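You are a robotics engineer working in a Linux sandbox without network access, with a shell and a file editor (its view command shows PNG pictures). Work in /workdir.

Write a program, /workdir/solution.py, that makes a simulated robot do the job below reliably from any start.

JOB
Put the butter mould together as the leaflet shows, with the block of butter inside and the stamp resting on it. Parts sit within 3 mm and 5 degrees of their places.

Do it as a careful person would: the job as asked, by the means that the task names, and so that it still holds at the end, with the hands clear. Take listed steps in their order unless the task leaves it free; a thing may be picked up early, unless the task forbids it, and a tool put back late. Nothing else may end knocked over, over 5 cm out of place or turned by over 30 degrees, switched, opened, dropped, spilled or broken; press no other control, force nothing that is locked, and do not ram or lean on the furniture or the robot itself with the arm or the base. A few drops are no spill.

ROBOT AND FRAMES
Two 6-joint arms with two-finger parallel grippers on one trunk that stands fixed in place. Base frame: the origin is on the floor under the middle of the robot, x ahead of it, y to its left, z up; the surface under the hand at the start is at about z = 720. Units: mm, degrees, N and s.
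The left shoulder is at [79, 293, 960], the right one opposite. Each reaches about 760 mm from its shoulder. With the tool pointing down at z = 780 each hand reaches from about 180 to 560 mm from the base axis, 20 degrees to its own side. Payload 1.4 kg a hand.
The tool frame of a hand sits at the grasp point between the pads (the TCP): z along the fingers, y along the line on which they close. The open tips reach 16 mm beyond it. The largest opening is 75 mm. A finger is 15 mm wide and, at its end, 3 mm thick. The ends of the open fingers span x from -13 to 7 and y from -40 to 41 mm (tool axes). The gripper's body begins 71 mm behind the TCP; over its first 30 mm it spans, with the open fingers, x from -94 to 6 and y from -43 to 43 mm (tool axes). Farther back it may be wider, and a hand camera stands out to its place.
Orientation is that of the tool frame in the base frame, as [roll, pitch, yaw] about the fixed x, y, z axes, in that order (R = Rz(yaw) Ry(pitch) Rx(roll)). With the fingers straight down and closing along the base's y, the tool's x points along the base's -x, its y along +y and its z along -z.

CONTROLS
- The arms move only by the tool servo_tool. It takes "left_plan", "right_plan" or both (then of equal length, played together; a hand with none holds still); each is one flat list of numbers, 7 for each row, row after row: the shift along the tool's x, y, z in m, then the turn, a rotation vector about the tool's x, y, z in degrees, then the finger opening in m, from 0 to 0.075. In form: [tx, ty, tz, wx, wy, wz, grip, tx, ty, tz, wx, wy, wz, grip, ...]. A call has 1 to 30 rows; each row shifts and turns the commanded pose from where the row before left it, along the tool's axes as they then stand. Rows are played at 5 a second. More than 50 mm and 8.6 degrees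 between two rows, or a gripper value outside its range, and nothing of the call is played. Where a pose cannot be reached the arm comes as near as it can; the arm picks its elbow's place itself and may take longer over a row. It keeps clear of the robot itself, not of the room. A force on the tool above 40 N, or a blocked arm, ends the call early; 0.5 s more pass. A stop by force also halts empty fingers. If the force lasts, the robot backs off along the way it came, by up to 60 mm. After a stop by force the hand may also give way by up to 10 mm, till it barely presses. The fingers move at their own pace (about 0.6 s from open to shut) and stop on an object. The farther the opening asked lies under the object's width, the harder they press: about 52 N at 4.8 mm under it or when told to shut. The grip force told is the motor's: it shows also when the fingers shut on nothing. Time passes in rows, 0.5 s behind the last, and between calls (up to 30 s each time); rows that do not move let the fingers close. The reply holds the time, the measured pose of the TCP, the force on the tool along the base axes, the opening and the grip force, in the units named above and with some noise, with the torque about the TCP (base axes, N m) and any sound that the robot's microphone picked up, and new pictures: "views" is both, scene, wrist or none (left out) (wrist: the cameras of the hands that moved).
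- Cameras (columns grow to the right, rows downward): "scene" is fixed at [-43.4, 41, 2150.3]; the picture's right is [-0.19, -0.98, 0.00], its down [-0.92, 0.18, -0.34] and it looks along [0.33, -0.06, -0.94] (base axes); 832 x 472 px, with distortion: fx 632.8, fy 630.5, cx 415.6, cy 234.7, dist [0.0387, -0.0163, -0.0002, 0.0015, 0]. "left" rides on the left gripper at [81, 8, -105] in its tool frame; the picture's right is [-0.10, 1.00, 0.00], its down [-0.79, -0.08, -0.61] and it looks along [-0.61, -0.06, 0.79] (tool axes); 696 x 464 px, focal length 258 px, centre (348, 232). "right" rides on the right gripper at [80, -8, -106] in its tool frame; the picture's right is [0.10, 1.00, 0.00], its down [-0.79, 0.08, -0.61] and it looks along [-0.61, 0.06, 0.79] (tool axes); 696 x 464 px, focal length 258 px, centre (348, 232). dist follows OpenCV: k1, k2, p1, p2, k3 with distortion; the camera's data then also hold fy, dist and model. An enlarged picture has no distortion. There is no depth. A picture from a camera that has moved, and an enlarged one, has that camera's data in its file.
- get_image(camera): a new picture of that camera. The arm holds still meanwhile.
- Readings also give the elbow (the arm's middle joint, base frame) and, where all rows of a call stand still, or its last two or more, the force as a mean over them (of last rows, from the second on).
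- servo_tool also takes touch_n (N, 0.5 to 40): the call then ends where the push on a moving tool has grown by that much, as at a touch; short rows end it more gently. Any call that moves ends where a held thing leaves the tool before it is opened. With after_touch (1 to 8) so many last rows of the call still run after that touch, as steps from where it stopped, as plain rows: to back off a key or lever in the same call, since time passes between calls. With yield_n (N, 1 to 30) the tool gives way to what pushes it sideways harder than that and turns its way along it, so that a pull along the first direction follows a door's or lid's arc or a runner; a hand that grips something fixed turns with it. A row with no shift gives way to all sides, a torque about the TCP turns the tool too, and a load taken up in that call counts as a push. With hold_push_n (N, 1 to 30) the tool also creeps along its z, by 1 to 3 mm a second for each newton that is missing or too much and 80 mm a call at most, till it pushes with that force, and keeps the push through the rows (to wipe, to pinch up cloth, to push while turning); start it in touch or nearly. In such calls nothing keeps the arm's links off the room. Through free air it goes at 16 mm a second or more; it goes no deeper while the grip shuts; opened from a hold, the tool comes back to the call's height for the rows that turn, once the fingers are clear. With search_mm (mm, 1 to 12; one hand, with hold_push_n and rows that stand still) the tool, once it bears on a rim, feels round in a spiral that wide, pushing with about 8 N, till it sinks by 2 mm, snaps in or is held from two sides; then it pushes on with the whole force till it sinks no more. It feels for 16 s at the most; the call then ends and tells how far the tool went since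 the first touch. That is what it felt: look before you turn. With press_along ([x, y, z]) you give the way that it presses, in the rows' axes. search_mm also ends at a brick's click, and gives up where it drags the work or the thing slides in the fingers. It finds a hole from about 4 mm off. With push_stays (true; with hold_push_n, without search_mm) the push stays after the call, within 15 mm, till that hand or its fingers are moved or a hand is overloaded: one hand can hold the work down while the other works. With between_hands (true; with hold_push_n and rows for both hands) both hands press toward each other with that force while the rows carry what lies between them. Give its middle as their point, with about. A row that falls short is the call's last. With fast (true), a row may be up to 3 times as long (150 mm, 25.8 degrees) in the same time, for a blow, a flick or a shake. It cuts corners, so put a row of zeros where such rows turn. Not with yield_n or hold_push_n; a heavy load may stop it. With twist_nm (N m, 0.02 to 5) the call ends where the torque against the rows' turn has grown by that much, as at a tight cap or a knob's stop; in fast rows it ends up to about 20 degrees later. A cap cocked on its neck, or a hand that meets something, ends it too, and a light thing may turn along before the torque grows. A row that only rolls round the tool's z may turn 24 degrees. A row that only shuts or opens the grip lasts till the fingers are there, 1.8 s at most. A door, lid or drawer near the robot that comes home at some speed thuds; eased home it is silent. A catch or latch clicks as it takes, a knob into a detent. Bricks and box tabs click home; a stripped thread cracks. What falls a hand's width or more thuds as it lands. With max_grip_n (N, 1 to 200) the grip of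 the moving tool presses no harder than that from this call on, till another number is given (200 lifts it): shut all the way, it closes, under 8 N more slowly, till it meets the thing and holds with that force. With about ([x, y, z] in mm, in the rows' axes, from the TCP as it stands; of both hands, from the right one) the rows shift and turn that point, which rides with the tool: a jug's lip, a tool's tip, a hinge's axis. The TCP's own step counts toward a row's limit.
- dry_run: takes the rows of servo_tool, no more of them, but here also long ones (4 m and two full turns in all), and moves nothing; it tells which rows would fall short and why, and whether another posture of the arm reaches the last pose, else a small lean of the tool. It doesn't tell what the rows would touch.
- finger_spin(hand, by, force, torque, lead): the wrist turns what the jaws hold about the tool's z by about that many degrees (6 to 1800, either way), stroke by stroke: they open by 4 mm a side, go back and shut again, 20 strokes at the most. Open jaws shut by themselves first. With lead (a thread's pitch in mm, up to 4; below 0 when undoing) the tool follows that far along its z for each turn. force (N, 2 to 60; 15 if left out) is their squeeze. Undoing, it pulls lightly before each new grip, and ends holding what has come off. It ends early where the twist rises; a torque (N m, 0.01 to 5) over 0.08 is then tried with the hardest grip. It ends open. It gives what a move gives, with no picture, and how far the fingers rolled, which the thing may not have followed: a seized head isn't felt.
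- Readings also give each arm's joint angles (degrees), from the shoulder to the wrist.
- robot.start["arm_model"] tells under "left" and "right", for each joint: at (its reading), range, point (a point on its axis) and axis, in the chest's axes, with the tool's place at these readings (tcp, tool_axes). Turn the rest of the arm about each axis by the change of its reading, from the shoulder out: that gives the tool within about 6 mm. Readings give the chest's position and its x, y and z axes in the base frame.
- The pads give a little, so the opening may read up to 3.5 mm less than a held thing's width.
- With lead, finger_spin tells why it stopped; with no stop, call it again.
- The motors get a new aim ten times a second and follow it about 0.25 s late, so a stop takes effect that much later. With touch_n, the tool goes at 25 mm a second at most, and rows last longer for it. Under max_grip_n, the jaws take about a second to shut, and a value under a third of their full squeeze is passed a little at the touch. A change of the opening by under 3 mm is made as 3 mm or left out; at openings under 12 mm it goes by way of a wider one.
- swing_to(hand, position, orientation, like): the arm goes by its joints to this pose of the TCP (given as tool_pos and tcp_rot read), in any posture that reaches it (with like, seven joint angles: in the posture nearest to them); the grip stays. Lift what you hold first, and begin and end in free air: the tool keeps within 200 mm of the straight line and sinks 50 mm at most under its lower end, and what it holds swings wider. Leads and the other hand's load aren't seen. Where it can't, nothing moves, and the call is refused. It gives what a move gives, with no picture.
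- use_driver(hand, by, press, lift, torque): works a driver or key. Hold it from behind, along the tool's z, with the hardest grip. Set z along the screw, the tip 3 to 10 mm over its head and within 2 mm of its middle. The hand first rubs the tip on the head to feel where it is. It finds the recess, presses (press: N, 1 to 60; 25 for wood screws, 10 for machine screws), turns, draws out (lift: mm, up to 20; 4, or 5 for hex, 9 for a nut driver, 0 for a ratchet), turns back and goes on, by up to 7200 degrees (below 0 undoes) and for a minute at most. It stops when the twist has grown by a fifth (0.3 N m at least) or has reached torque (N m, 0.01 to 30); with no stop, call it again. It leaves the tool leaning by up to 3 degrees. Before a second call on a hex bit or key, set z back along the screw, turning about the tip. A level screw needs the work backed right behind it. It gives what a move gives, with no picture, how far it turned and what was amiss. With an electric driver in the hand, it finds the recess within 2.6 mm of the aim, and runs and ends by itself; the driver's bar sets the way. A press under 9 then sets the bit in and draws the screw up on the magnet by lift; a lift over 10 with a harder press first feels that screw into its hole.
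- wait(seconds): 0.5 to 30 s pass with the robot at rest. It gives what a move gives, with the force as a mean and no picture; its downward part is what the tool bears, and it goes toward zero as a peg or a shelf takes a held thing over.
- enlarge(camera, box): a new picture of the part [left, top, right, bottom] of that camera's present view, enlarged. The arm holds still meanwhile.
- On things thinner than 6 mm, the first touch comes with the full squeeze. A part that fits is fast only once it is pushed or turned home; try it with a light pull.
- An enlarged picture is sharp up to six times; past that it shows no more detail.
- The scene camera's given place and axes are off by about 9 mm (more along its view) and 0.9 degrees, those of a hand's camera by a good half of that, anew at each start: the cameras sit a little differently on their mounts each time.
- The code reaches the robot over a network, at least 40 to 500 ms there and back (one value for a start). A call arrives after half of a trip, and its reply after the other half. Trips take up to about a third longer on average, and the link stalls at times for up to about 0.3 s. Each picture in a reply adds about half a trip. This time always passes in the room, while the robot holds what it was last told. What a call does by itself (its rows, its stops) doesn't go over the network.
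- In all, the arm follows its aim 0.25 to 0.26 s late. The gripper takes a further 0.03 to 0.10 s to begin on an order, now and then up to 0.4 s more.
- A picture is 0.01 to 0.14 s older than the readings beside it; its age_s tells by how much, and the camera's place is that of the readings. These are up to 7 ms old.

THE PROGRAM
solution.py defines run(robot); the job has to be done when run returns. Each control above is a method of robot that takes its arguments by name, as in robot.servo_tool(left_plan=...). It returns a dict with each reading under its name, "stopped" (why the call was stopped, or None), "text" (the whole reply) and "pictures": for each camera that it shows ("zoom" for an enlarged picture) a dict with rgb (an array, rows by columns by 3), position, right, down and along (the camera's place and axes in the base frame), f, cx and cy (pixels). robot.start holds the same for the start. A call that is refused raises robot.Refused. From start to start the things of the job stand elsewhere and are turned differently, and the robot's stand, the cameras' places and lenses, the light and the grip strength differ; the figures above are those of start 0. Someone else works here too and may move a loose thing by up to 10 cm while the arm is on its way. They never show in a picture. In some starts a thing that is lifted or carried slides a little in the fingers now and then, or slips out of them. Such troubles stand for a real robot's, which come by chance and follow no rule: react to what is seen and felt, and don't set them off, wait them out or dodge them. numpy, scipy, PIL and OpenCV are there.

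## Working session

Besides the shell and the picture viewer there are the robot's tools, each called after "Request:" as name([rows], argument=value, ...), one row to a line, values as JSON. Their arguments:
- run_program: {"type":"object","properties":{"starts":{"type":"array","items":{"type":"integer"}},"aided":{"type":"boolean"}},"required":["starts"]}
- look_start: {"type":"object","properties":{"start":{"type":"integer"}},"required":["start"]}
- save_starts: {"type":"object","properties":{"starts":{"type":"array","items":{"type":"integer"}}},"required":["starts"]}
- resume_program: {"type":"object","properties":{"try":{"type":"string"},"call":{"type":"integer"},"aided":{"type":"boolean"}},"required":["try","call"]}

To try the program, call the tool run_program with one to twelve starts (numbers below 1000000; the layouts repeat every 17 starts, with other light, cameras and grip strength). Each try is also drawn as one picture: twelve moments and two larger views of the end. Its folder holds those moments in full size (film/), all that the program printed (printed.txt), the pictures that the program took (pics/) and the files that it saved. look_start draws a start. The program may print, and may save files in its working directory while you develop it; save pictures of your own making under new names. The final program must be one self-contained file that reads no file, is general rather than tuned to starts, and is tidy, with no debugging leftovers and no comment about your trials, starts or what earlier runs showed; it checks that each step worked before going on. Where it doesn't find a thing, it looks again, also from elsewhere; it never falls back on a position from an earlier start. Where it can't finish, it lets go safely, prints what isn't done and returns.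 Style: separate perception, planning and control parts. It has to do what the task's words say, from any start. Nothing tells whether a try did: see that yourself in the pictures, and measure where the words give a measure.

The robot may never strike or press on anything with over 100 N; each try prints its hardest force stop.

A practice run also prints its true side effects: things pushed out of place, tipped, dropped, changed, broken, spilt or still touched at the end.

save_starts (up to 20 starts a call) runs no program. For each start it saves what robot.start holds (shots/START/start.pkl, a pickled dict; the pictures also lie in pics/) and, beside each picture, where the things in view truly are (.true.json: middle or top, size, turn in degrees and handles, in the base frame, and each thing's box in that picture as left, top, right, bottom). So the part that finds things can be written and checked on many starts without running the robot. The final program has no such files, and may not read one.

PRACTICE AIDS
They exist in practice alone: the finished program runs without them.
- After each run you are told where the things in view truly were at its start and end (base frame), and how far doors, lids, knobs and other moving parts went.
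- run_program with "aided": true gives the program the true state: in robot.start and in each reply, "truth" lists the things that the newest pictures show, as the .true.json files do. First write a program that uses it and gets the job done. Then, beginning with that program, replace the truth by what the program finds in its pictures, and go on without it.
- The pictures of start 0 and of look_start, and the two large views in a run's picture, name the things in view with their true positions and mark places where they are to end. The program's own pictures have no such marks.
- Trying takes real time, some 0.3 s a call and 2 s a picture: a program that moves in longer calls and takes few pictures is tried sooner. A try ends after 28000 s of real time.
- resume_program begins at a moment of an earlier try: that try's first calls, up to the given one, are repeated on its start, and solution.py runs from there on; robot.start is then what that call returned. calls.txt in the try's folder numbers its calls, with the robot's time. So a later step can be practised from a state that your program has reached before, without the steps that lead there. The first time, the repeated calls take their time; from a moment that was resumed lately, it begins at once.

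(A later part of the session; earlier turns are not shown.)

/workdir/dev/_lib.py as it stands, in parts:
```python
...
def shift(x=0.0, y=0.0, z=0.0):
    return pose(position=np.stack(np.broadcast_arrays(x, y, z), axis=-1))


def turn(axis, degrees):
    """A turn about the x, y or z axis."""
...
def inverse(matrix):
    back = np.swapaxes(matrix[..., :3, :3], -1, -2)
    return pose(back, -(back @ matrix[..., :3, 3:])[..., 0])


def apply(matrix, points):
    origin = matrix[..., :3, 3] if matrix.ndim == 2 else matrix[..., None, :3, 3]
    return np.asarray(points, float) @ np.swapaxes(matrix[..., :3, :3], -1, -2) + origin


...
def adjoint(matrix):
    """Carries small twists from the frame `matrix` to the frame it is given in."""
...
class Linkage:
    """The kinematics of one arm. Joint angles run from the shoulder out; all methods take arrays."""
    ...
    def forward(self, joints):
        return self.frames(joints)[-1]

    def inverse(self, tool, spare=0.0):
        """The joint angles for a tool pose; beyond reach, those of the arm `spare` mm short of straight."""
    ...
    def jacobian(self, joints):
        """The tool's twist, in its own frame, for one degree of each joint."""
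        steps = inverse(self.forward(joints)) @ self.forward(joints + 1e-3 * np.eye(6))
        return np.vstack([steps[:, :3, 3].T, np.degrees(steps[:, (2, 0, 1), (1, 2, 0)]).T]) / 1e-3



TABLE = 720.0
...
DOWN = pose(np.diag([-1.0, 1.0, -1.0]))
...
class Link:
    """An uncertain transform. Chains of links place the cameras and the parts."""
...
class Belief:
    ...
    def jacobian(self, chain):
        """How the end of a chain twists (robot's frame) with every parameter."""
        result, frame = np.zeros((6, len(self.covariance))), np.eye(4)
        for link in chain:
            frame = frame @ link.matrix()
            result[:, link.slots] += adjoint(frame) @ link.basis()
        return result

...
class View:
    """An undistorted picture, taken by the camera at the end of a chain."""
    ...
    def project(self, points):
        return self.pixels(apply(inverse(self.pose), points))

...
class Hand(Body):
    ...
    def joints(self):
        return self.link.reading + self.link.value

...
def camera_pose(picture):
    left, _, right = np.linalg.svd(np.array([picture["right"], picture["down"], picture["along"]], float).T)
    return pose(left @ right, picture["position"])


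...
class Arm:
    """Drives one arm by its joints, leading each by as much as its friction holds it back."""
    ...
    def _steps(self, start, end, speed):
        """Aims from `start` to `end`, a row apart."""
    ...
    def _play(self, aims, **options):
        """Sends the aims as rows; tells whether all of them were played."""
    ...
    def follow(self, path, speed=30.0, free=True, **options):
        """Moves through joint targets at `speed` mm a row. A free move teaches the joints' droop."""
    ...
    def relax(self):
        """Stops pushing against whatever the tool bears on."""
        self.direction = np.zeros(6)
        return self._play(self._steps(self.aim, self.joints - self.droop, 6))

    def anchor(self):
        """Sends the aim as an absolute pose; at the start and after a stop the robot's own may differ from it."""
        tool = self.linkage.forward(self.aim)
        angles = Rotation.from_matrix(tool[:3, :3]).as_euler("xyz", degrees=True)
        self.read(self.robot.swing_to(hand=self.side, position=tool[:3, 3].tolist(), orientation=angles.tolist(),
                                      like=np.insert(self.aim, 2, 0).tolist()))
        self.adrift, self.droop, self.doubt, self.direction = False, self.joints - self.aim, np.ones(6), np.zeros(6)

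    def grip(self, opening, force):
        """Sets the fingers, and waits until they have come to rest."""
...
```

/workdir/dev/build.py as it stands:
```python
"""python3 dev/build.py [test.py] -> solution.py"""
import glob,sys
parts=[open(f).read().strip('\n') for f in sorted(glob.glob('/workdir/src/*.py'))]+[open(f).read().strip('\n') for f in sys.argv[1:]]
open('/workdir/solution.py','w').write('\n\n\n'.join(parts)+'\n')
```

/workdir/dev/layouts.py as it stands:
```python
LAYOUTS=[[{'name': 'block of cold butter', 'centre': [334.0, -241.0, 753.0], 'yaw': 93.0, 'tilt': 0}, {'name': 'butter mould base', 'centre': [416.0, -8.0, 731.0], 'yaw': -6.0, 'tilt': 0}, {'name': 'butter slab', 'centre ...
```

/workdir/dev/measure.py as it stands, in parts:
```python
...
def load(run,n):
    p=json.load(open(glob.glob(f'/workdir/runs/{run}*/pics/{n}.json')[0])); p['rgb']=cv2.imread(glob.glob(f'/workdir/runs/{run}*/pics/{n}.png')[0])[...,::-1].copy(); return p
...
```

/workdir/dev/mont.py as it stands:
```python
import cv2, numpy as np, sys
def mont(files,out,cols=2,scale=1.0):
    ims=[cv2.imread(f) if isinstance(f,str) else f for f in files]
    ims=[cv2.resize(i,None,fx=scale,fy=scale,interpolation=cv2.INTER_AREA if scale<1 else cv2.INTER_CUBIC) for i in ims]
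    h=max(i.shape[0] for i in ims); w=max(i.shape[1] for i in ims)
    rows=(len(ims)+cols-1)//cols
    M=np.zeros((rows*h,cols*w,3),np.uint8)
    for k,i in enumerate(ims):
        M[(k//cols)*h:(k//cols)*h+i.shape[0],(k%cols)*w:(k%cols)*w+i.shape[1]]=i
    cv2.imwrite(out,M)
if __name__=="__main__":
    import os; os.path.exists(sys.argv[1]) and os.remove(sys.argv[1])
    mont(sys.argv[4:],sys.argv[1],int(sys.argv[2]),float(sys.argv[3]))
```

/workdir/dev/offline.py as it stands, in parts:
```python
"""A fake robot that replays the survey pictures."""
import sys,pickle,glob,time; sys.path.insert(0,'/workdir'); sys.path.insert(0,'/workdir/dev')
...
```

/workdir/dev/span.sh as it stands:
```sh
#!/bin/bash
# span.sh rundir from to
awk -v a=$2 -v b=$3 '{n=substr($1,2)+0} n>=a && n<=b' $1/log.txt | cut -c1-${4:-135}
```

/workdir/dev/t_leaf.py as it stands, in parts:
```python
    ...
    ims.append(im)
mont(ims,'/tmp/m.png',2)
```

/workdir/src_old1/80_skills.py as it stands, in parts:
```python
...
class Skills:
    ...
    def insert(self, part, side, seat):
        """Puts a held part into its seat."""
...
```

```bash
cd /workdir && python3 - <<'EOF'
import sys; sys.path.insert(0,'dev')
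from layouts import LAYOUTS
for i in (12,13):
    print(i,[(t['name'][:14],t['centre'][:2]) for t in LAYOUTS[i]])
EOF
cat > dev/x_stiff.py <<'EOF'
import pickle
def run(robot):
    arm=Arm(robot,'left'); R=[]; L=arm.linkage
    def rec(tag): R.append((tag,arm.aim.copy(),arm.joints.copy(),arm.reply['left_contact_force'],arm.reply['left_ft_torque']))
    def go(aim,tag): arm._play(arm._steps(arm.aim,aim,8)+[aim]*2); rec(tag)
    arm.anchor(); arm.grip(0,200)
    K=np.array([80,80,80,10,10,10.]); tip=np.array([0,0,16.])
    def lead(f):
        T=L.forward(arm.joints); J=adjoint(shift(*-tip))@L.jacobian(arm.joints)
        return np.degrees((T[:3,:3]@J[:3]*1e-3*180/np.pi).T@f/K)
    for name,x,lean in (('down',400,np.eye(4)),('pitch',560,turn('y',-45)),('roll',400,turn('x',30))):
        tool=lambda z:shift(x,330,TABLE+z)@lean@DOWN@shift(*-tip)
        arm.follow([L.inverse(tool(120)),L.inverse(tool(45))]); rec(name+' go')
        for z in range(40,-40,-6): arm.follow([L.inverse(tool(z))],6,z>25); arm._play([arm.aim]*2); rec(name+' straight')
        arm.follow([L.inverse(tool(45))]); arm.follow([L.inverse(tool(-8))],6,False); arm.relax(); rec(name+' relaxed')
        a0=arm.aim.copy()
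        for f in (2,4,6,8,10,12,14,10,6): go(a0+lead([0,0,-f]),name+' force')
        a1=arm.aim.copy()
        if name=='down':
            for axis in (0,1):
                for f in (1,2,3,4,5,6,7,4,1,-2,-4,-6,0): go(a1+lead(f*np.eye(3)[axis]),name+' side%d'%axis)
        go(a0,name+' back'); arm.follow([L.inverse(tool(120))])
    pickle.dump(R,open('R.pkl','wb'))
EOF
python3 dev/build.py dev/x_stiff.py
```

```text
12 [('block of cold ', [261.0, -68.0]), ('butter mould b', [511.0, -216.0]), ('butter mould l', [738.0, -27.0]), ('butter slab', [283.0, -234.0]), ('butter stamp', [286.0, -512.0]), ('dark end board', [285.0, 224.0]), ('dark end board', [317.0, 173.0]), ('grooved side b', [460.0, 226.0]), ('grooved side b', [538.0, 210.0]), ('long board rac', [499.0, 218.0]), ('mould hoop', [502.0, -475.0]), ('short board ra', [301.0, 198.0])]
13 [('block of cold ', [297.0, -120.0]), ('butter mould b', [529.0, -204.0]), ('butter slab', [271.0, -273.0]), ('butter stamp', [392.0, -395.0]), ('dark end board', [549.0, 64.0]), ('dark end board', [600.0, 96.0]), ('grooved side b', [736.0, 55.0]), ('grooved side b', [761.0, -21.0]), ('mould hoop', [352.0, -561.0]), ('short board ra', [575.0, 80.0])]
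```

View /workdir/shots/13/pics/000_scene.png

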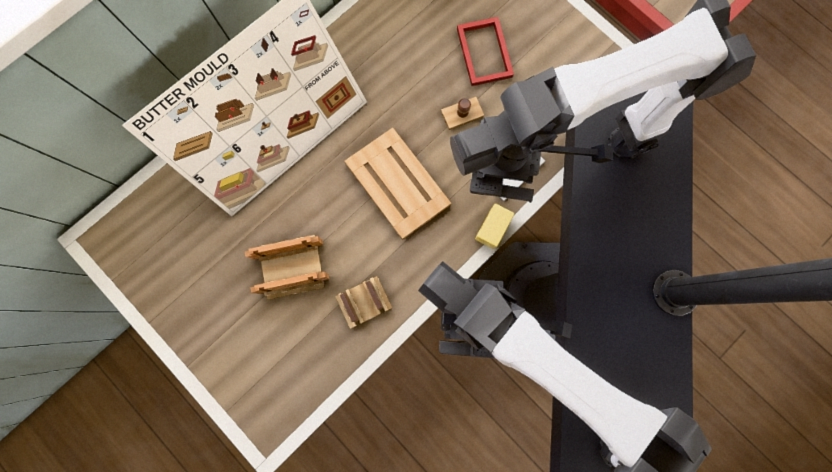

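```bash
cd /workdir && python3 - <<'EOF'
import sys,pickle,cv2; sys.path.insert(0,'dev')
from offline import *
ims=[]
for n in (0,1,5,7):
    s=pickle.load(open(f'shots/{n}/start.pkl','rb')); p=s['pictures']['scene']
    v=View('scene',p,[Link(camera_pose(p))]); im=np.clip(v.image,0,255).astype(np.uint8)[...,::-1].copy()
    for x in (300,400,500,600):
        for y in (-500,-400,300,400,500):
            u=v.project(np.array([[x,y,720.]]))[0]; cv2.circle(im,tuple(np.int32(u)),2,(255,0,0),-1); cv2.putText(im,f'{x//100},{y//100}',tuple(np.int32(u)),0,0.4,(0,0,255),1)
    ims.append(cv2.resize(im,(832,472)))
cv2.imwrite('/tmp/m.png',np.vstack([np.hstack(ims[:2]),np.hstack(ims[2:])]))
EOF
```

```text
(no output)
```

View /tmp/m.png

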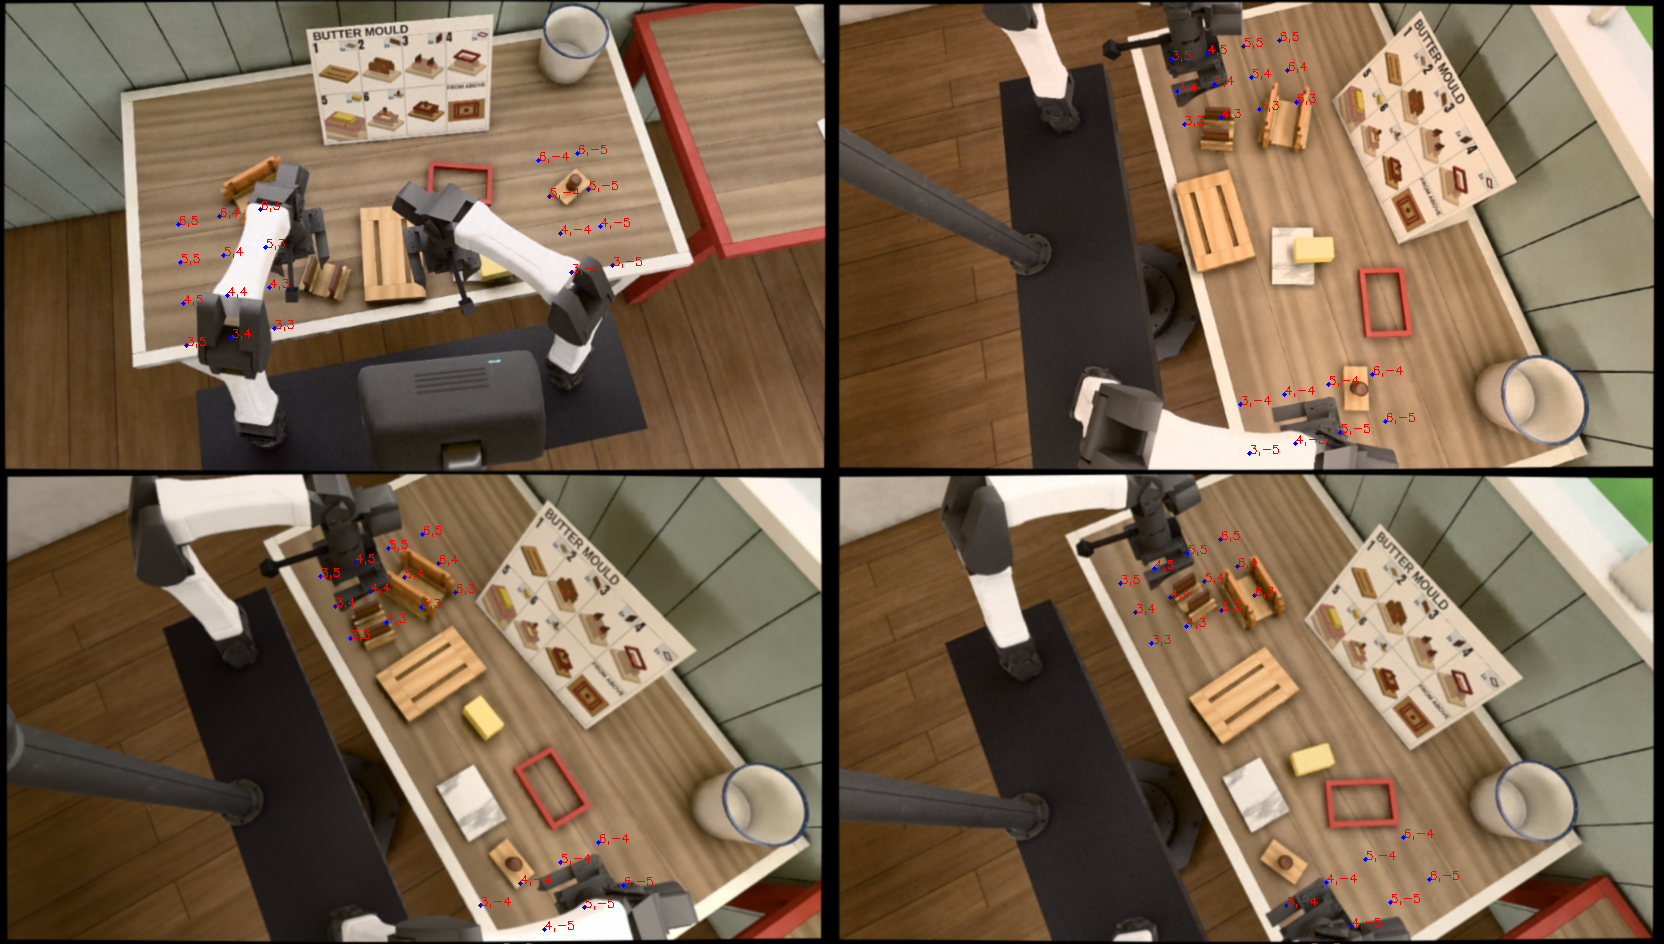

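```bash
cd /workdir && sed -i "s/shift(x,330,/shift(x,430,/; s/('down',400/('down',420/; s/('pitch',560/('pitch',545/; s/('roll',400,turn('x',30))/('roll',440,turn('x',30))/" dev/x_stiff.py && python3 dev/build.py dev/x_stiff.py
```

```text
(no output)
```

Request:
run_program(starts=[0], aided=true)

```text
start 0: the program ran to its end; ended at 242 s after 157 calls; force stops 0; side effects: none; picture: runs/019_start0/film.png
truly, at the start (base frame, mm): butter mould base middle [416.0, -8.0, 731.0], turned -6.0 degrees; grooved side board middle [656.0, 289.0, 763.0], turned -67.0 degrees; dark end board middle [369.0, 131.0, 758.0], turned -116.0 degrees; grooved side board middle [582.0, 258.0, 763.0], turned -67.0 degrees; dark end board middle [395.0, 185.0, 758.0], turned -116.0 degrees; mould hoop middle [563.0, -204.0, 728.0], turned -105.0 degrees; block of cold butter middle [334.0, -241.0, 753.0], turned 93.0 degrees; butter stamp middle [504.0, -473.0, 749.0], turned 121.0 degrees; short board rack middle [382.0, 158.0, 732.0], turned -26.0 degrees; butter slab middle [358.0, -213.0, 725.0], turned -100.0 degrees; long board rack middle [619.0, 273.0, 732.0], turned -67.0 degrees
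truly, at the end (base frame, mm): butter mould base middle [416.0, -8.0, 731.0], turned -6.0 degrees; grooved side board middle [656.0, 289.0, 763.0], turned -67.0 degrees; dark end board middle [369.0, 131.0, 758.0], turned -116.0 degrees; grooved side board middle [582.0, 258.0, 763.0], turned -67.0 degrees; dark end board middle [395.0, 185.0, 758.0], turned -116.0 degrees; mould hoop middle [563.0, -204.0, 728.0], turned -105.0 degrees; block of cold butter middle [334.0, -241.0, 753.0], turned 93.0 degrees; butter stamp middle [504.0, -473.0, 749.0], turned 121.0 degrees; long board rack middle [619.0, 273.0, 732.0], turned -67.0 degrees; short board rack middle [382.0, 158.0, 732.0], turned -26.0 degrees; butter slab middle [358.0, -213.0, 725.0], turned -100.0 degrees
```

```bash
cd /workdir && cat > /tmp/a.py <<'EOF'
import sys,pickle,glob; sys.path.insert(0,'/workdir/dev')
from offline import *
R=pickle.load(open('runs/019_start0/R.pkl','rb')); L=Linkage('left')
f=lambda a,p='%5.1f':' '.join(p%x for x in a)
for tag,aim,q,F,M in R:
    T=L.forward(q); J=L.jacobian(q); Rm=T[:3,:3]
    tau=(Rm@J[:3]*1e-3*180/np.pi).T@F+(Rm@J[3:]).T@M
    print(tag[:11].ljust(11),f(apply(T,[0,0,16])-(400,430,720)),'|',f(aim-q),'|F',f(F),'|tau',f(tau[:5],'%5.2f'))
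EOF
python3 /tmp/a.py
```

```text
down go      11.6   2.0  39.9 |   0.1   1.3   0.2  -0.8   0.4  -0.7 |F   0.1   0.2   0.0 |tau -0.11 -0.02 -0.05 -0.03  0.01
down straig  31.1  -2.0  43.5 |   0.2   1.2  -0.5  -0.7  -0.6  -0.7 |F  -1.6  -0.3   0.6 |tau -0.14  0.11  0.52  0.45  0.12
down straig  19.1  -0.3  33.7 |  -0.5   1.5   0.6  -0.6   0.6  -0.7 |F   0.0   0.3   1.4 |tau -0.12 -0.50 -0.25  0.06  0.06
down straig  24.5   1.9  29.9 |  -0.4   1.6  -1.1  -0.3  -0.7  -0.7 |F  -2.3  -1.3   1.0 |tau  0.14  0.18  0.84  0.70 -0.01
down straig  18.1   0.4  21.0 |  -0.2   1.5   0.5  -0.5  -0.6  -0.7 |F   0.4  -0.7   0.8 |tau  0.27 -0.31 -0.19  0.00 -0.12
down straig  19.7  -1.4  15.3 |   0.3   1.5   0.3  -0.4  -0.6  -0.6 |F  -0.2   0.6   2.0 |tau -0.24 -0.68 -0.28  0.13  0.16
down straig  22.5   3.3  11.4 |  -0.2   1.4  -0.8  -0.7   0.7  -0.6 |F  -1.9  -0.8   1.1 |tau  0.02  0.06  0.63  0.56 -0.03
down straig  17.6  -2.0   2.8 |   0.3   1.4   0.5  -0.7  -0.6   0.8 |F   0.6  -1.2   0.4 |tau  0.54 -0.16 -0.12 -0.01 -0.20
down straig  18.9   1.7   0.0 |  -0.2   1.5  -0.9  -1.5   0.8   0.8 |F  -3.4  -1.7   2.0 |tau  0.20  0.10  1.14  0.97 -0.10
down straig  19.4  -1.2  -0.8 |   0.3   2.2   1.3  -2.2  -0.7   0.7 |F  -0.7   1.5   8.6 |tau -0.57 -3.15 -1.36  0.34  0.33
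down straig  18.7   0.6  -1.1 |  -0.2   3.0   1.3  -3.0  -0.7   0.7 |F  -0.8   0.2   8.5 |tau -0.13 -2.96 -1.10  0.50  0.15
down straig  19.3  -1.3  -1.3 |   0.3   3.9   1.3  -3.9  -0.7   0.6 |F  -1.7   1.3  12.3 |tau -0.64 -4.19 -1.47  0.81  0.39
down straig  18.3   1.0  -2.0 |  -0.2   4.7   1.2  -4.6  -0.6  -0.7 |F  -1.6  -1.0  14.8 |tau  0.14 -5.01 -1.68  1.01  0.11
down straig  19.2  -1.2  -2.3 |   0.3   5.4   1.4  -5.6  -0.7  -0.7 |F  -0.6  -0.8  18.5 |tau  0.19 -6.59 -2.66  0.93  0.07
down straig  18.3   0.9  -2.5 |  -0.2   6.2   1.4  -6.5  -0.7  -0.7 |F  -3.6  -1.7  22.8 |tau  0.09 -7.44 -2.11  1.87  0.17
down relaxe  14.6  -0.6   0.2 |   0.0   0.5   0.2  -0.1   0.1   0.1 |F   1.0  -0.9   5.1 |tau  0.49 -2.04 -1.12  0.01 -0.15
down force   14.8  -0.6  -0.0 |   0.0   1.0   0.4  -0.5  -0.1   0.1 |F   0.2   0.0   5.1 |tau  0.07 -1.94 -0.94  0.11  0.06
down force   15.1  -0.9  -0.3 |  -0.1   1.4   0.6  -1.0  -0.3   0.0 |F   0.6   0.5   5.0 |tau -0.12 -1.99 -1.10  0.01  0.11
down force   15.0  -1.1  -0.5 |  -0.1   1.9   0.8  -1.6  -0.4   0.0 |F  -0.2  -0.4   6.0 |tau  0.09 -2.08 -0.81  0.34  0.02
down force   15.1  -1.5  -0.7 |  -0.1   2.5   1.0  -2.0  -0.5   0.0 |F  -0.7  -0.4   6.7 |tau  0.05 -2.25 -0.76  0.46  0.03
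down force   14.9  -1.3  -1.0 |  -0.0   2.9   1.2  -2.5  -0.6   0.0 |F  -0.9   0.2   6.3 |tau -0.19 -2.11 -0.70  0.44  0.15
down force   14.8  -1.1  -1.2 |  -0.0   3.4   1.4  -3.0  -0.7   0.0 |F  -0.7  -0.1   9.5 |tau -0.06 -3.27 -1.23  0.57  0.12
down force   14.7  -1.0  -1.5 |   0.0   3.9   1.6  -3.5  -0.9   0.0 |F   1.4  -0.3  14.0 |tau  0.27 -5.35 -2.71  0.28  0.04
down force   14.8  -0.9  -1.2 |   0.0   2.9   1.2  -2.5  -0.6   0.0 |F  -0.2   0.5  14.2 |tau -0.24 -5.18 -2.29  0.55  0.26
down force   14.8  -0.8  -0.5 |  -0.0   1.9   0.8  -1.6  -0.4   0.0 |F  -1.7  -0.2   7.6 |tau -0.16 -2.39 -0.56  0.70  0.15
down side0   15.4  -1.0  -0.5 |   0.1   1.8   0.6  -2.9  -0.6   0.0 |F  -1.1  -0.4   7.4 |tau  0.02 -2.44 -0.74  0.56  0.05
down side0   15.7  -1.4  -0.6 |   0.1   1.6   0.3  -4.2  -0.9   0.0 |F  -3.1  -0.5   6.3 |tau -0.22 -1.59  0.21  0.99  0.17
down side0   16.2  -1.9  -0.6 |   0.1   1.4  -0.0  -5.6  -1.2   0.0 |F  -5.6  -0.2   6.1 |tau -0.65 -0.97  1.18  1.57  0.32
down side0   16.8  -2.0  -0.4 |   0.2   1.3  -0.3  -6.9  -1.4   0.1 |F  -5.0  -0.4   6.2 |tau -0.51 -1.11  0.98  1.47  0.30
down side0   17.1  -2.2  -0.4 |   0.2   1.2  -0.5  -8.3  -1.8   0.1 |F  -4.6  -1.2   5.6 |tau -0.13 -0.88  1.05  1.45  0.11
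down side0   17.4  -2.6  -0.3 |   0.3   1.0  -0.8  -9.7  -2.0   0.1 |F  -6.0  -1.5   6.4 |tau -0.24 -0.86  1.48  1.82  0.20
down side0   18.0  -2.6  -0.3 |   0.3   0.9  -1.1 -10.9  -2.3   0.0 |F  -4.8  -0.5   7.8 |tau -0.42 -1.68  0.70  1.54  0.30
down side0   17.2  -2.1  -0.4 |   0.2   1.3  -0.2  -6.8  -1.4   0.0 |F  -2.8  -0.8   8.8 |tau -0.05 -2.51 -0.23  1.09  0.16
down side0   15.9  -1.4  -0.6 |  -0.0   1.8   0.6  -2.8  -0.6   0.0 |F  -1.1  -1.1   9.1 |tau  0.27 -2.99 -0.91  0.70 -0.02
down side0   13.1  -0.7  -0.4 |  -0.2   2.3   1.3   1.0   0.2   0.0 |F   2.6   0.0   8.6 |tau  0.33 -3.69 -2.36 -0.26 -0.02
down side0   12.1  -0.5  -0.3 |  -0.3   2.6   1.9   3.6   0.7   0.0 |F   5.0  -1.1   9.9 |tau  1.04 -4.61 -3.34 -0.68 -0.35
down side0   11.5  -0.4  -0.4 |  -0.4   2.9   2.4   6.3   1.4   0.0 |F   6.0   0.3   9.4 |tau  0.69 -4.78 -3.85 -1.08 -0.17
down side0   15.0  -0.8  -0.4 |  -0.0   1.9   0.8  -1.5  -0.3   0.0 |F  -2.0  -1.4   6.5 |tau  0.25 -1.87 -0.15  0.79 -0.06
down side1   14.8   0.2  -0.6 |  -0.2   1.9   0.7  -1.9   0.5  -0.2 |F  -1.7  -2.1   4.4 |tau  0.51 -1.11  0.16  0.70 -0.17
down side1   14.7   0.7  -0.5 |  -0.4   1.8   0.6  -2.4   1.4  -0.5 |F  -2.2  -3.0   5.9 |tau  0.79 -1.46  0.25  0.97 -0.27
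down side1   14.9   0.9  -0.4 |  -0.7   1.8   0.6  -2.8   2.3  -0.7 |F  -0.3  -2.9   5.2 |tau  1.00 -1.62 -0.36  0.50 -0.43
down side1   15.0   1.3  -0.4 |  -0.9   1.7   0.5  -3.2   3.3  -0.9 |F  -0.2  -3.2   4.8 |tau  1.10 -1.45 -0.28  0.50 -0.50
down side1   15.0   1.6  -0.3 |  -1.1   1.7   0.4  -3.7   4.2  -1.1 |F  -0.4  -3.5   5.4 |tau  1.21 -1.64 -0.30  0.56 -0.57
down side1   14.9   2.6  -0.3 |  -1.3   1.6   0.3  -4.1   5.1  -1.4 |F   0.3  -4.1   6.1 |tau  1.53 -1.97 -0.57  0.50 -0.67
down side1   15.0   3.4  -0.3 |  -1.6   1.6   0.2  -4.5   5.8  -1.6 |F  -0.4  -5.0   6.8 |tau  1.76 -2.01 -0.30  0.77 -0.79
down side1   15.0   2.7  -0.4 |  -0.9   1.7   0.5  -3.1   2.9  -0.9 |F  -0.1  -2.6   4.9 |tau  0.92 -1.57 -0.43  0.42 -0.40
down side1   15.1   1.6  -0.5 |  -0.1   1.9   0.8  -1.8   0.2  -0.2 |F  -0.7  -0.4   7.2 |tau  0.05 -2.50 -0.90  0.42  0.05
down side1   15.6  -1.9  -0.5 |   0.2   2.0   1.0  -0.6  -2.5   0.5 |F   0.4   2.3  10.2 |tau -0.80 -3.96 -2.07  0.14  0.46
down side1   15.2  -2.4  -0.5 |   0.8   2.1   1.2   0.2  -4.4   1.0 |F   1.1   4.2   9.7 |tau -1.34 -4.04 -2.46 -0.16  0.79
down side1   15.0  -3.2  -0.5 |   1.2   2.3   1.3   1.0  -6.3   1.4 |F   1.5   5.0  10.8 |tau -1.68 -4.61 -2.92 -0.30  0.96
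down side1   15.4   0.2  -0.4 |  -0.0   1.9   0.8  -1.4  -0.6   0.0 |F  -0.9  -0.3   6.9 |tau  0.01 -2.36 -0.80  0.44  0.07
down back    14.8   0.6   0.4 |   0.0   0.5   0.2  -0.0  -0.2   0.1 |F   0.7  -0.9   5.2 |tau  0.41 -2.02 -1.03  0.07 -0.07
pitch go    132.4  -2.3  31.2 |  -0.2   1.2   0.2  -1.1  -0.7   0.9 |F   0.4  -0.5   1.8 |tau  0.28 -0.83 -0.57 -0.23 -0.10
pitch strai 152.3   0.4  46.2 |   0.4   1.2  -1.0  -1.2  -0.8   0.8 |F  -2.3  -0.7   0.8 |tau  0.03  0.10  0.72  0.41 -0.02
pitch strai 145.0   1.0  35.2 |  -0.1   1.5   0.5  -0.9  -0.6   0.8 |F   0.3  -0.3   1.0 |tau  0.19 -0.51 -0.38 -0.18 -0.07
pitch strai 148.9  -0.1  30.6 |   0.4   1.3  -0.8  -1.4   0.7   0.7 |F  -1.0  -1.4   1.0 |tau  0.55 -0.16  0.29  0.18 -0.23
pitch strai 146.6   1.7  23.8 |  -0.1   1.4   0.8  -1.0  -0.7   0.8 |F   0.2  -0.6   1.5 |tau  0.32 -0.66 -0.39 -0.16 -0.12
pitch strai 145.7  -2.0  15.6 |   0.4   1.3   0.8  -1.2  -0.7   0.7 |F   0.2   0.1   1.4 |tau  0.02 -0.68 -0.47 -0.21 -0.00
pitch strai 145.5   0.8  10.3 |  -0.1   1.3   0.7  -0.8  -0.5   0.8 |F   0.4  -0.1   0.5 |tau  0.06 -0.23 -0.20 -0.05 -0.01
pitch strai 150.9   0.4   8.1 |   0.4   1.4  -0.7  -1.3   0.9   0.8 |F  -2.1  -0.5   1.0 |tau -0.00 -0.01  0.57  0.29 -0.03
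pitch strai 150.7   2.6   6.9 |  -0.1   2.2   0.9  -0.8  -0.6   0.7 |F  -2.2   0.3   5.9 |tau -0.43 -2.37 -0.88 -0.42  0.04
pitch strai 151.2   0.6   6.1 |   0.4   3.2   0.6  -1.2   0.9   0.7 |F  -6.9  -1.2  10.1 |tau -0.31 -3.18  0.01  0.06 -0.18
pitch strai 154.9   4.6   6.3 |   0.0   3.6  -1.1  -1.8   1.3   0.5 |F  -9.2  -2.4  11.1 |tau -0.06 -3.14  0.71  0.39 -0.31
pitch strai 157.0   2.8   5.8 |   0.6   4.5   0.4  -1.0   1.4  -0.8 |F  -8.7  -0.7  15.8 |tau -0.84 -5.62 -1.04 -0.51 -0.14
pitch strai 164.0   4.8   5.8 |   0.7   4.6  -1.0  -0.7   1.6  -0.6 |F -13.0  -2.6  15.7 |tau -0.51 -4.62  0.79  0.33 -0.26
pitch strai 166.9   5.6   5.4 |   0.6   5.2   0.7   0.3   1.5  -0.7 |F -12.1  -1.5  19.3 |tau -0.87 -6.71 -0.79 -0.55 -0.26
pitch strai 170.9   6.9   5.1 |   0.7   5.7  -0.9   1.3   1.6  -0.7 |F -15.4  -3.2  21.4 |tau -0.53 -7.04 -0.06 -0.25 -0.46
pitch relax 151.1   0.1   7.7 |   0.2   0.3  -0.4   0.3  -0.1   0.1 |F  -5.6  -1.1   7.0 |tau -0.23 -2.05  0.32  0.21 -0.14
pitch force 150.5   0.7   7.3 |   0.3   1.0   0.1   1.9   0.3   0.1 |F  -3.4   0.2   6.9 |tau -0.59 -2.60 -0.70 -0.31  0.04
pitch force 150.2   0.1   6.6 |   0.2   1.6   0.5   3.4   0.5   0.1 |F  -3.5  -0.6   7.8 |tau -0.17 -2.96 -0.82 -0.37 -0.17
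pitch force 149.9  -0.3   6.0 |   0.1   2.3   0.9   5.1   0.7   0.0 |F  -1.2   0.6   8.2 |tau -0.44 -3.65 -1.91 -0.88 -0.07
pitch force 149.3  -0.3   5.5 |   0.1   2.9   1.2   6.7   1.0   0.0 |F  -0.6   0.1   9.4 |tau -0.10 -4.34 -2.44 -1.16 -0.19
pitch force 148.4  -0.2   4.9 |   0.2   3.6   1.6   8.2   1.2   0.0 |F  -0.4  -0.8   9.0 |tau  0.32 -4.18 -2.34 -1.13 -0.32
pitch force 147.0  -0.5   3.4 |   0.2   4.2   2.0   9.5   1.5   0.1 |F   0.0   0.3  10.8 |tau -0.14 -5.21 -3.16 -1.54 -0.20
pitch force 146.5  -0.1   3.0 |   0.2   4.9   2.4  11.0   1.8   0.0 |F   0.6  -0.3  11.7 |tau  0.22 -5.76 -3.59 -1.77 -0.35
pitch force 148.3  -0.0   4.7 |   0.2   3.6   1.6   8.0   1.2   0.0 |F  -0.2  -0.3  10.2 |tau  0.15 -4.80 -2.79 -1.34 -0.30
pitch force 149.7   0.1   6.0 |   0.2   2.3   0.9   4.9   0.7   0.0 |F  -2.0   0.6   8.4 |tau -0.52 -3.66 -1.74 -0.83 -0.06
pitch back  151.1  -0.3   7.8 |   0.2   0.3  -0.3   0.1   0.0   0.1 |F  -3.1  -1.1   3.9 |tau  0.10 -1.07  0.28  0.19 -0.13
roll go      30.7  -4.0  36.4 |   0.3   1.6  -0.3  -0.2   1.1   0.9 |F   0.1   0.4   2.3 |tau -0.12 -0.83 -0.40  0.08  0.20
roll straig  48.0   2.6  43.0 |  -0.2   1.3  -0.9  -0.4   1.2   0.7 |F  -3.2  -0.7   1.2 |tau -0.10  0.19  1.00  0.79  0.02
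roll straig  38.8   0.2  32.5 |   0.3   1.2   1.0  -0.8   1.1  -0.6 |F   0.4   0.3   0.5 |tau -0.11 -0.24 -0.22 -0.05  0.04
roll straig  39.9   0.2  27.6 |   0.3   1.3   0.8  -0.6   1.0  -0.5 |F   0.3   0.4   1.3 |tau -0.14 -0.54 -0.33 -0.02  0.17
roll straig  39.2   0.3  21.2 |   0.3   1.4   0.6  -0.4   1.0  -0.4 |F  -0.5   0.1   1.2 |tau -0.10 -0.32  0.01  0.17  0.06
roll straig  39.6   0.3  16.2 |   0.3   1.6   0.5  -0.4   1.0   1.0 |F   0.2  -0.8   0.8 |tau  0.34 -0.31 -0.17  0.01 -0.08
roll straig  42.8   0.4  12.1 |   0.3   1.4  -0.8  -1.0   1.0   1.0 |F  -2.9  -0.4   0.8 |tau -0.19  0.37  1.01  0.70  0.05
roll straig  39.2  -0.1   3.6 |   0.3   1.4   0.7  -0.7   1.0   0.8 |F   1.0   0.3   1.2 |tau  0.04 -0.66 -0.57 -0.17  0.08
roll straig  39.3   0.2   1.8 |   0.1   1.9   0.7  -1.1   0.5   0.8 |F   0.0  -0.5   2.6 |tau  0.19 -0.88 -0.33  0.16  0.09
roll straig  39.1   2.1   1.6 |  -0.4   2.5  -1.2  -2.4  -1.1   0.8 |F  -4.0  -1.2   5.7 |tau -0.04 -1.23  0.62  1.03  0.38
roll straig  38.8   1.1   1.0 |   0.0   3.2   0.9  -3.0  -1.8   0.8 |F  -1.0  -2.6   8.4 |tau  0.86 -2.86 -0.88  0.51  0.41
roll straig  38.6   2.1   0.7 |  -0.7   4.1   0.9  -3.7  -1.8   0.8 |F  -1.4  -4.8  12.8 |tau  1.69 -4.32 -1.32  0.81  0.52
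roll straig  38.9   2.3   0.4 |  -0.7   4.1  -0.1  -6.1  -2.0   0.8 |F  -5.7  -4.9  13.3 |tau  1.15 -3.61  0.18  1.73  0.57
roll straig  38.6   2.0  -0.1 |  -1.0   4.8   1.9  -6.8  -2.6   0.8 |F  -1.9  -5.8  16.5 |tau  2.01 -5.54 -1.62  1.14  0.75
roll straig  38.3   2.0  -0.6 |  -1.4   5.5   1.6  -7.4  -3.6   0.8 |F  -1.8  -7.9  19.9 |tau  2.82 -6.81 -2.14  1.25  0.79
roll relaxe  39.9   1.1   2.5 |   0.3   0.7  -0.9   0.2  -0.2   0.2 |F  -2.0  -0.4   0.9 |tau -0.07  0.09  0.59  0.44  0.10
roll force   40.2   0.2   2.5 |   0.2   1.3  -0.7  -0.2  -1.2   0.4 |F  -1.7   0.5   1.6 |tau -0.36 -0.22  0.38  0.42  0.29
roll force   40.4  -0.2   1.7 |   0.2   1.7  -0.5  -0.5  -2.2   0.7 |F  -1.3   1.1   2.8 |tau -0.60 -0.79 -0.00  0.34  0.45
roll force   40.2  -0.6   1.1 |   0.2   2.2  -0.3  -0.9  -3.1   0.8 |F  -1.9   0.7   4.0 |tau -0.51 -1.04  0.10  0.57  0.52
roll force   40.1  -1.1   0.8 |   0.1   2.7  -0.1  -1.2  -4.2   1.1 |F  -0.2   1.2   4.8 |tau -0.48 -1.74 -0.70  0.21  0.66
roll force   39.9  -0.8   0.4 |   0.2   3.2   0.1  -1.6  -5.2   1.3 |F  -0.2   1.0   7.5 |tau -0.44 -2.75 -1.13  0.28  0.89
roll force   40.0  -1.1   0.2 |   0.2   3.7   0.3  -2.0  -6.2   1.6 |F  -1.1   1.6   9.5 |tau -0.73 -3.31 -1.14  0.52  1.19
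roll force   40.1  -1.7  -0.3 |   0.1   4.2   0.6  -2.3  -7.2   1.8 |F  -0.5   0.4  11.4 |tau -0.18 -4.16 -1.65  0.45  1.13
roll force   39.7  -0.5   0.4 |   0.3   3.2   0.1  -1.6  -5.1   1.3 |F  -1.4   1.2  10.8 |tau -0.64 -3.77 -1.26  0.59  1.24
roll force   40.4  -1.1   1.1 |   0.1   2.2  -0.2  -0.9  -3.1   0.8 |F  -1.6   0.3   6.8 |tau -0.25 -2.23 -0.54  0.51  0.68
roll back    40.2  -0.0   2.6 |   0.1   0.7  -0.9   0.2  -0.2   0.1 |F  -0.8  -1.0   2.3 |tau  0.29 -0.68 -0.05  0.24  0.05
```

```bash
cd /workdir
head -40 runs/015_start0/log.txt | cut -c1-170; ls runs/015_start0 | head -5; ls runs/015_start0/pics | head -30
```

```text
[0 0s] calibrate left True
[2 4s] calibrate right True
[8 9s]    look 1 s B=1.00 B(-9,-3,-0)
[8 9s]  find base True [407.3 -10.7 720. ] -6 tilt 0 (-9,-3,-0)
[9 9s]    look 2 s LR=0.98 S=0.98 S=0.98 LR(-12,-8,-0) S(-11,-9,-0)
[9 9s]  find long rack True [607.3 264.8 720. ] -67 tilt 0 (-12,-8,-0)
[10 9s]    look 3 s SR=0.92 E=0.90 E=0.94 SR<-2,-0,-0> E<-1,0,-0>
[10 9s]  find short rack True [372.4 148.2 719.9] -26 tilt 0 <-2,-0,-0>
[11 9s]    look 4 s H=0.91 H(-7,-13,-0)
[11 9s]  find hoop True [ 556.1 -217.1  719.9] 75 tilt 0 (-7,-13,-0)
[11 9s]    look 5 l B=0.97 LR=0.92 S=0.94 S=0.95 SR=0.92 E=0.98 E=0.96 H=0.97 B(-0,-5,0) H(-0,-5,-0)
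[11 9s]    look 6 r B=0.87 LR=0.86 S=0.86 S=0.82 SR=0.88 E=0.93 E=0.89 H=0.92 B(-1,-1,0) H(-1,-1,-0)
[12 9s]    look 7 s Lf=0.74 
[12 9s]  find leaflet True [ 713.4 -101.   724.4] -94 tilt 29 
[13 9s]    look 8 s Bu=0.93 Bu(-1,-2,-0)
[13 9s]  find butter True [ 333.  -243.4  729.8] 94 tilt 0 (-1,-2,-0)
[14 9s]    look 9 s St=0.90 St(1,-2,0)
[14 9s]  find stamp True [ 505.2 -475.   720.3] -59 tilt 0 (1,-2,0)
[15 9s]    look 10 l Sl=0.66 Sl(0,-2,-0)
[15 9s]  find slab True [ 358.4 -214.8  719.6] 80 tilt 0 (0,-2,-0)
[15 9s]  survey 13 lost []
[15 9s] === PLAN side board left cost 4.5 [ -6.5  -0.2  56.6   5.6 -50.   -2.6] SEAT [ 0.  33.5]
[18 33s]    look 14 l LR=0.92 S=0.93 S=0.98 LR(-2,1,0) S(-2,0,0)
[20 35s]    look 15 l LR=0.79 S=0.92 S=0.97 LR(-2,0,0) S(-2,0,0)
[27 50s]    look 16 l LR=0.86 S=0.92 S=0.92 LR(-2,1,0) S(-2,0,0)
[27 50s] MISHAP the side board lies otherwise than thought in take
[27 50s]  > rise
[28 55s]  > rise
[28 55s] === PLAN side board left cost 0.4 [ -4.9   0.   59.6   0.  -20.    0. ] SEAT [ 0.  33.5]
[31 61s]    look 17 l LR=0.89 S=0.85 S=0.98 LR(-3,1,0) S(-3,1,0)
[33 63s]    look 18 l LR=0.89 S=0.98 S=0.98 LR(-3,1,0) S(-3,1,0)
[33 63s] MISHAP the side board lies otherwise than thought in take
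[33 63s]  > rise
[34 68s]  > rise
[34 68s] === PLAN side board left cost 0.4 [  4.9  -0.   59.6  31.3  -0.  177.3] SEAT [ -0.  -33.5]
[37 73s]    look 19 l LR=0.88 S=0.98 S=0.83 LR(-4,3,0) S(-4,3,0)
[39 76s]    look 20 l LR=0.88 S=0.97 S=0.84 LR(-4,3,0) S(-4,3,0)
[42 80s]    look 21 l LR=0.89 S=0.98 S=0.89 LR(-4,3,0) S(-4,2,0)
[46 86s]    look 22 l S=0.86 S(-2,2,2)
[46 86s]  taken, width 11.5 in hand [ 0.8 -0.  -0.4 -0.1 -0.1  0.2]
calls.txt
film
film.png
fit_010.pkl
fit_219.pkl
000_left.json
000_left.png
000_right.json
000_right.png
000_scene.json
000_scene.png
006_scene.json
006_scene.png
007_left.json
007_left.png
008_right.json
008_right.png
009_zoom.json
009_zoom.png
010_zoom.json
010_zoom.png
011_zoom.json
011_zoom.png
013_zoom.json
013_zoom.png
014_zoom.json
014_zoom.png
015_zoom.json
015_zoom.png
017_zoom.json
017_zoom.png
018_zoom.json
018_zoom.png
022_zoom.json
022_zoom.png
```

```bash
cd /workdir && ls runs/015_start0/pics | grep png | head -30 | tr '\n' ' '; head -30 runs/015_start0/calls.txt | cut -c1-100; python3 dev/mont.py /tmp/m.png 3 0.8 runs/015_start0/ov_002.jpg runs/015_start0/ov_014.jpg runs/015_start0/ov_016.jpg runs/015_start0/ov_017.jpg runs/015_start0/ov_018.jpg runs/015_start0/ov_020.jpg
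```

```text
000_left.png 000_right.png 000_scene.png 006_scene.png 007_left.png 008_right.png 009_zoom.png 010_zoom.png 011_zoom.png 013_zoom.png 014_zoom.png 015_zoom.png 017_zoom.png 018_zoom.png 022_zoom.png 025_zoom.png 034_zoom.png 040_zoom.png 042_zoom.png 048_zoom.png 050_zoom.png 054_zoom.png 059_zoom.png 062_zoom.png 063_zoom.png 067_zoom.png 068_zoom.png 076_zoom.png 077_zoom.png 081_zoom.png 1 3.3 s servo_tool
2 4.2 s swing_to
3 8.4 s servo_tool
4 9.3 s swing_to
5 9.6 s get_image
6 10.2 s get_image
7 10.7 s get_image
8 11.5 s enlarge
9 13.1 s enlarge
10 14.6 s enlarge
11 15.3 s enlarge
12 17.6 s enlarge
13 20.8 s enlarge
14 23.1 s enlarge
15 24.6 s enlarge
16 28.3 s servo_tool
17 32.6 s servo_tool
18 32.9 s enlarge
19 35.1 s servo_tool
20 35.3 s enlarge
21 37.7 s servo_tool
22 40.0 s servo_tool
23 42.1 s servo_tool
24 44.9 s servo_tool
25 47.5 s servo_tool
26 49.7 s servo_tool
27 49.9 s enlarge
28 55.1 s servo_tool
29 57.7 s servo_tool
30 60.8 s servo_tool
```

View /tmp/m.png

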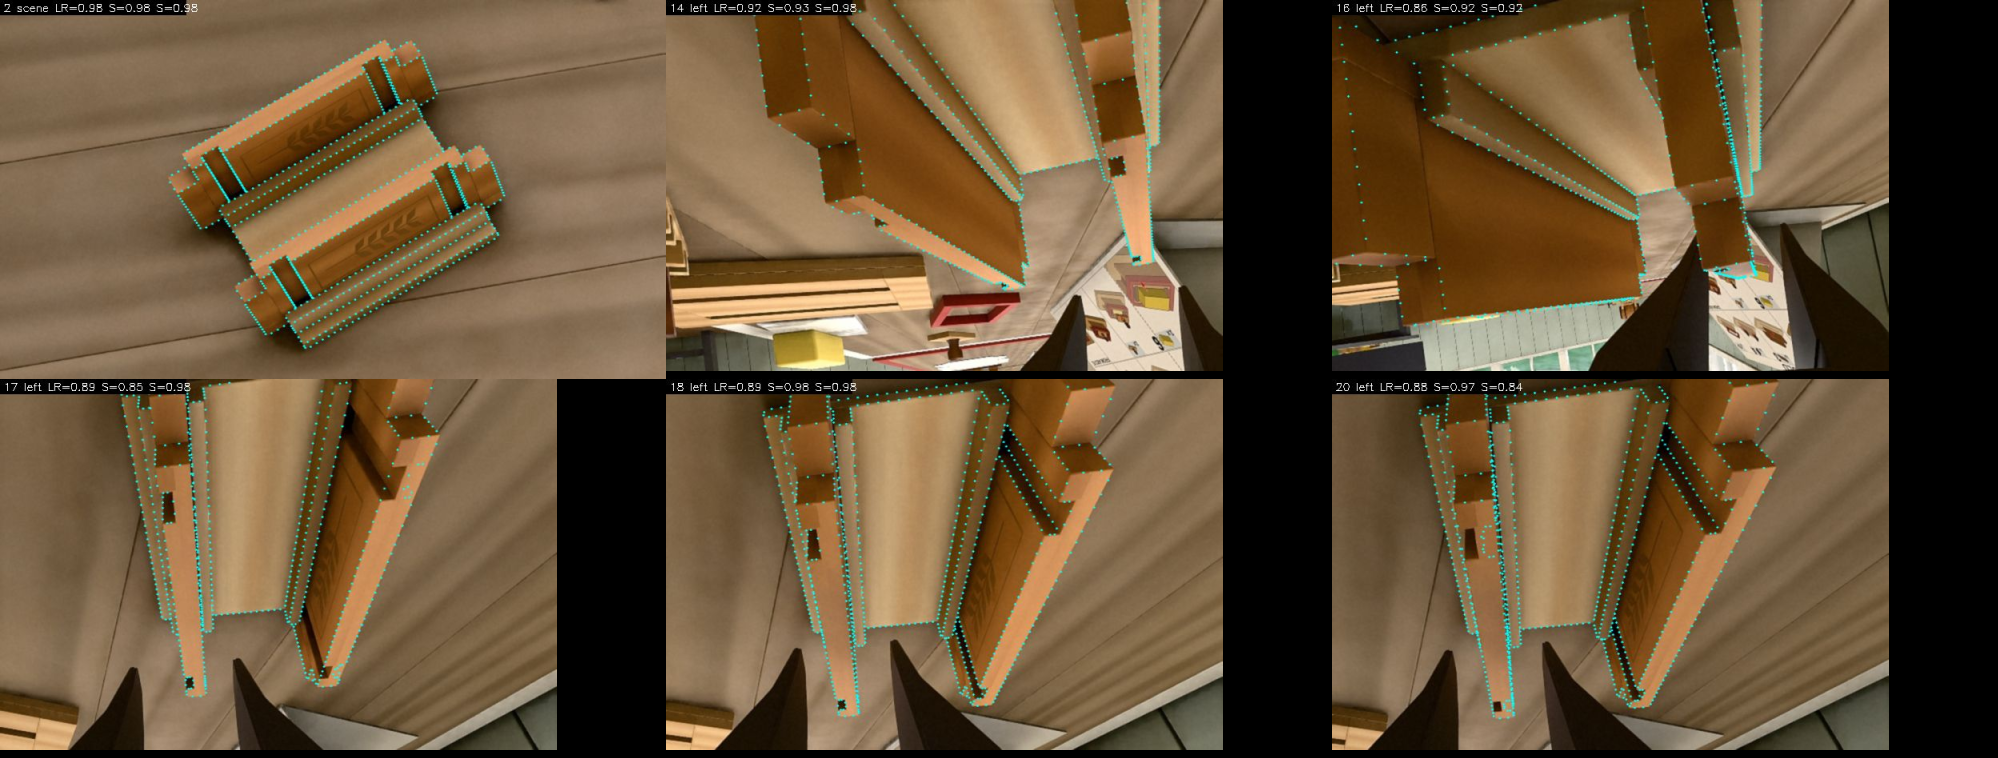

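```bash
cd /workdir && for r in runs/014_start1 runs/015_start{0,3,5,6}; do echo $r; grep -E "===|push_home|SEATED" $r/log.txt | awk '/===/{printf "\n  %s %s %s: ",$5,$6,$7} /push_home/{printf "%s ",$5} /SEATED/{printf "SEATED"}' | grep -E "True|False"; done; dev/span.sh runs/015_start5 95 150 130 | grep -v look
```

```text
runs/014_start1
  side board left: True SEATED
  side board left: True SEATED
  end board left: True SEATED
  end board left: True SEATED
  hoop right cost: True SEATED
  butter right cost: False 
  butter right cost: True SEATED
  stamp right cost: True SEATED
runs/015_start0
  side board left: True SEATED
  side board left: True SEATED
  end board left: False False False False False 
  end board left: False False False False False 
  end board left: False False False False False 
  end board left: False False False False False 
  end board left: False False False False False 
  end board left: False False False False False 
runs/015_start3
  side board left: False True SEATED
  side board left: True SEATED
  end board left: False True SEATED
  end board left: True SEATED
  hoop right cost: True SEATED
  butter left cost: True 
runs/015_start5
  side board left: True SEATED
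  side board left: True SEATED
  end board left: True SEATED
  end board left: False True SEATED
  hoop right cost: True SEATED
  butter left cost: True SEATED
  stamp right cost: True SEATED
runs/015_start6
  side board left: False True SEATED
  side board left: True SEATED
  end board left: False True SEATED
  end board left: False True SEATED
  hoop right cost: False False True SEATED
  butter right cost: True SEATED
  stamp right cost: True SEATED
[105 176s]  taken, width 9.0 in hand [-1.8 -0.2  0.8 -0.5  0.6  0. ]
[105 176s]  > deliver
[108 181s]   REL [ 0.9 -0.2 89.4  0.9 -0.5 -1. ] base [440.6 124.3] -170.3
[108 181s]  > _line_up
[111 186s]   REL [-2.4  1.7 77.3  7.6  8.  -0.5] base [440.5 124.5] -170.3
[115 190s]   REL [-1.7  2.6 68.6  7.9  8.4 -0.6] base [440.5 124.5] -170.3
[115 190s]  > _feel_along
[119 201s]   REL [ 1.6 -0.3 46.   0.2 -0.1  0.3] base [440.5 124.4] -170.3
[119 201s]  > _feel_along
[122 204s]   REL [ 1.2  0.2 21.   0.4  0.3  0.6] base [440.3 124.2] -170.3
[122 204s]  > _feel_along
[125 207s]   REL [ 0.6  0.2  0.7  0.  -0.4  0.3] base [440.2 123.9] -170.3
[125 207s]  > push_home True
[125 207s]  > let_go
[128 214s]  > _check_seated
[130 214s]   REL [ 0.2 -0.1  0.1 -0.   0.   0.4] base [440.2 123.9] -170.3
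[130 214s]  SEATED end board
[130 214s] === PLAN end board left cost 0.1 [  4.   -0.   51.4  15.7  -0.  179.3] SEAT [-52.   0.]
[143 234s]  taken, width 9.0 in hand [-2.9 -0.1  0.5 -0.2 -0.   0.1]
[143 234s]  > deliver
[146 239s]   REL [-3.9  1.6 91.9  0.1  0.6 -1.7] base [439.8 124. ] -170.3
[146 239s]  > _line_up
[150 249s]   REL [-0.7 -2.8 75.  -8.1  8.   0.4] base [439.5 124.1] -170.3
```

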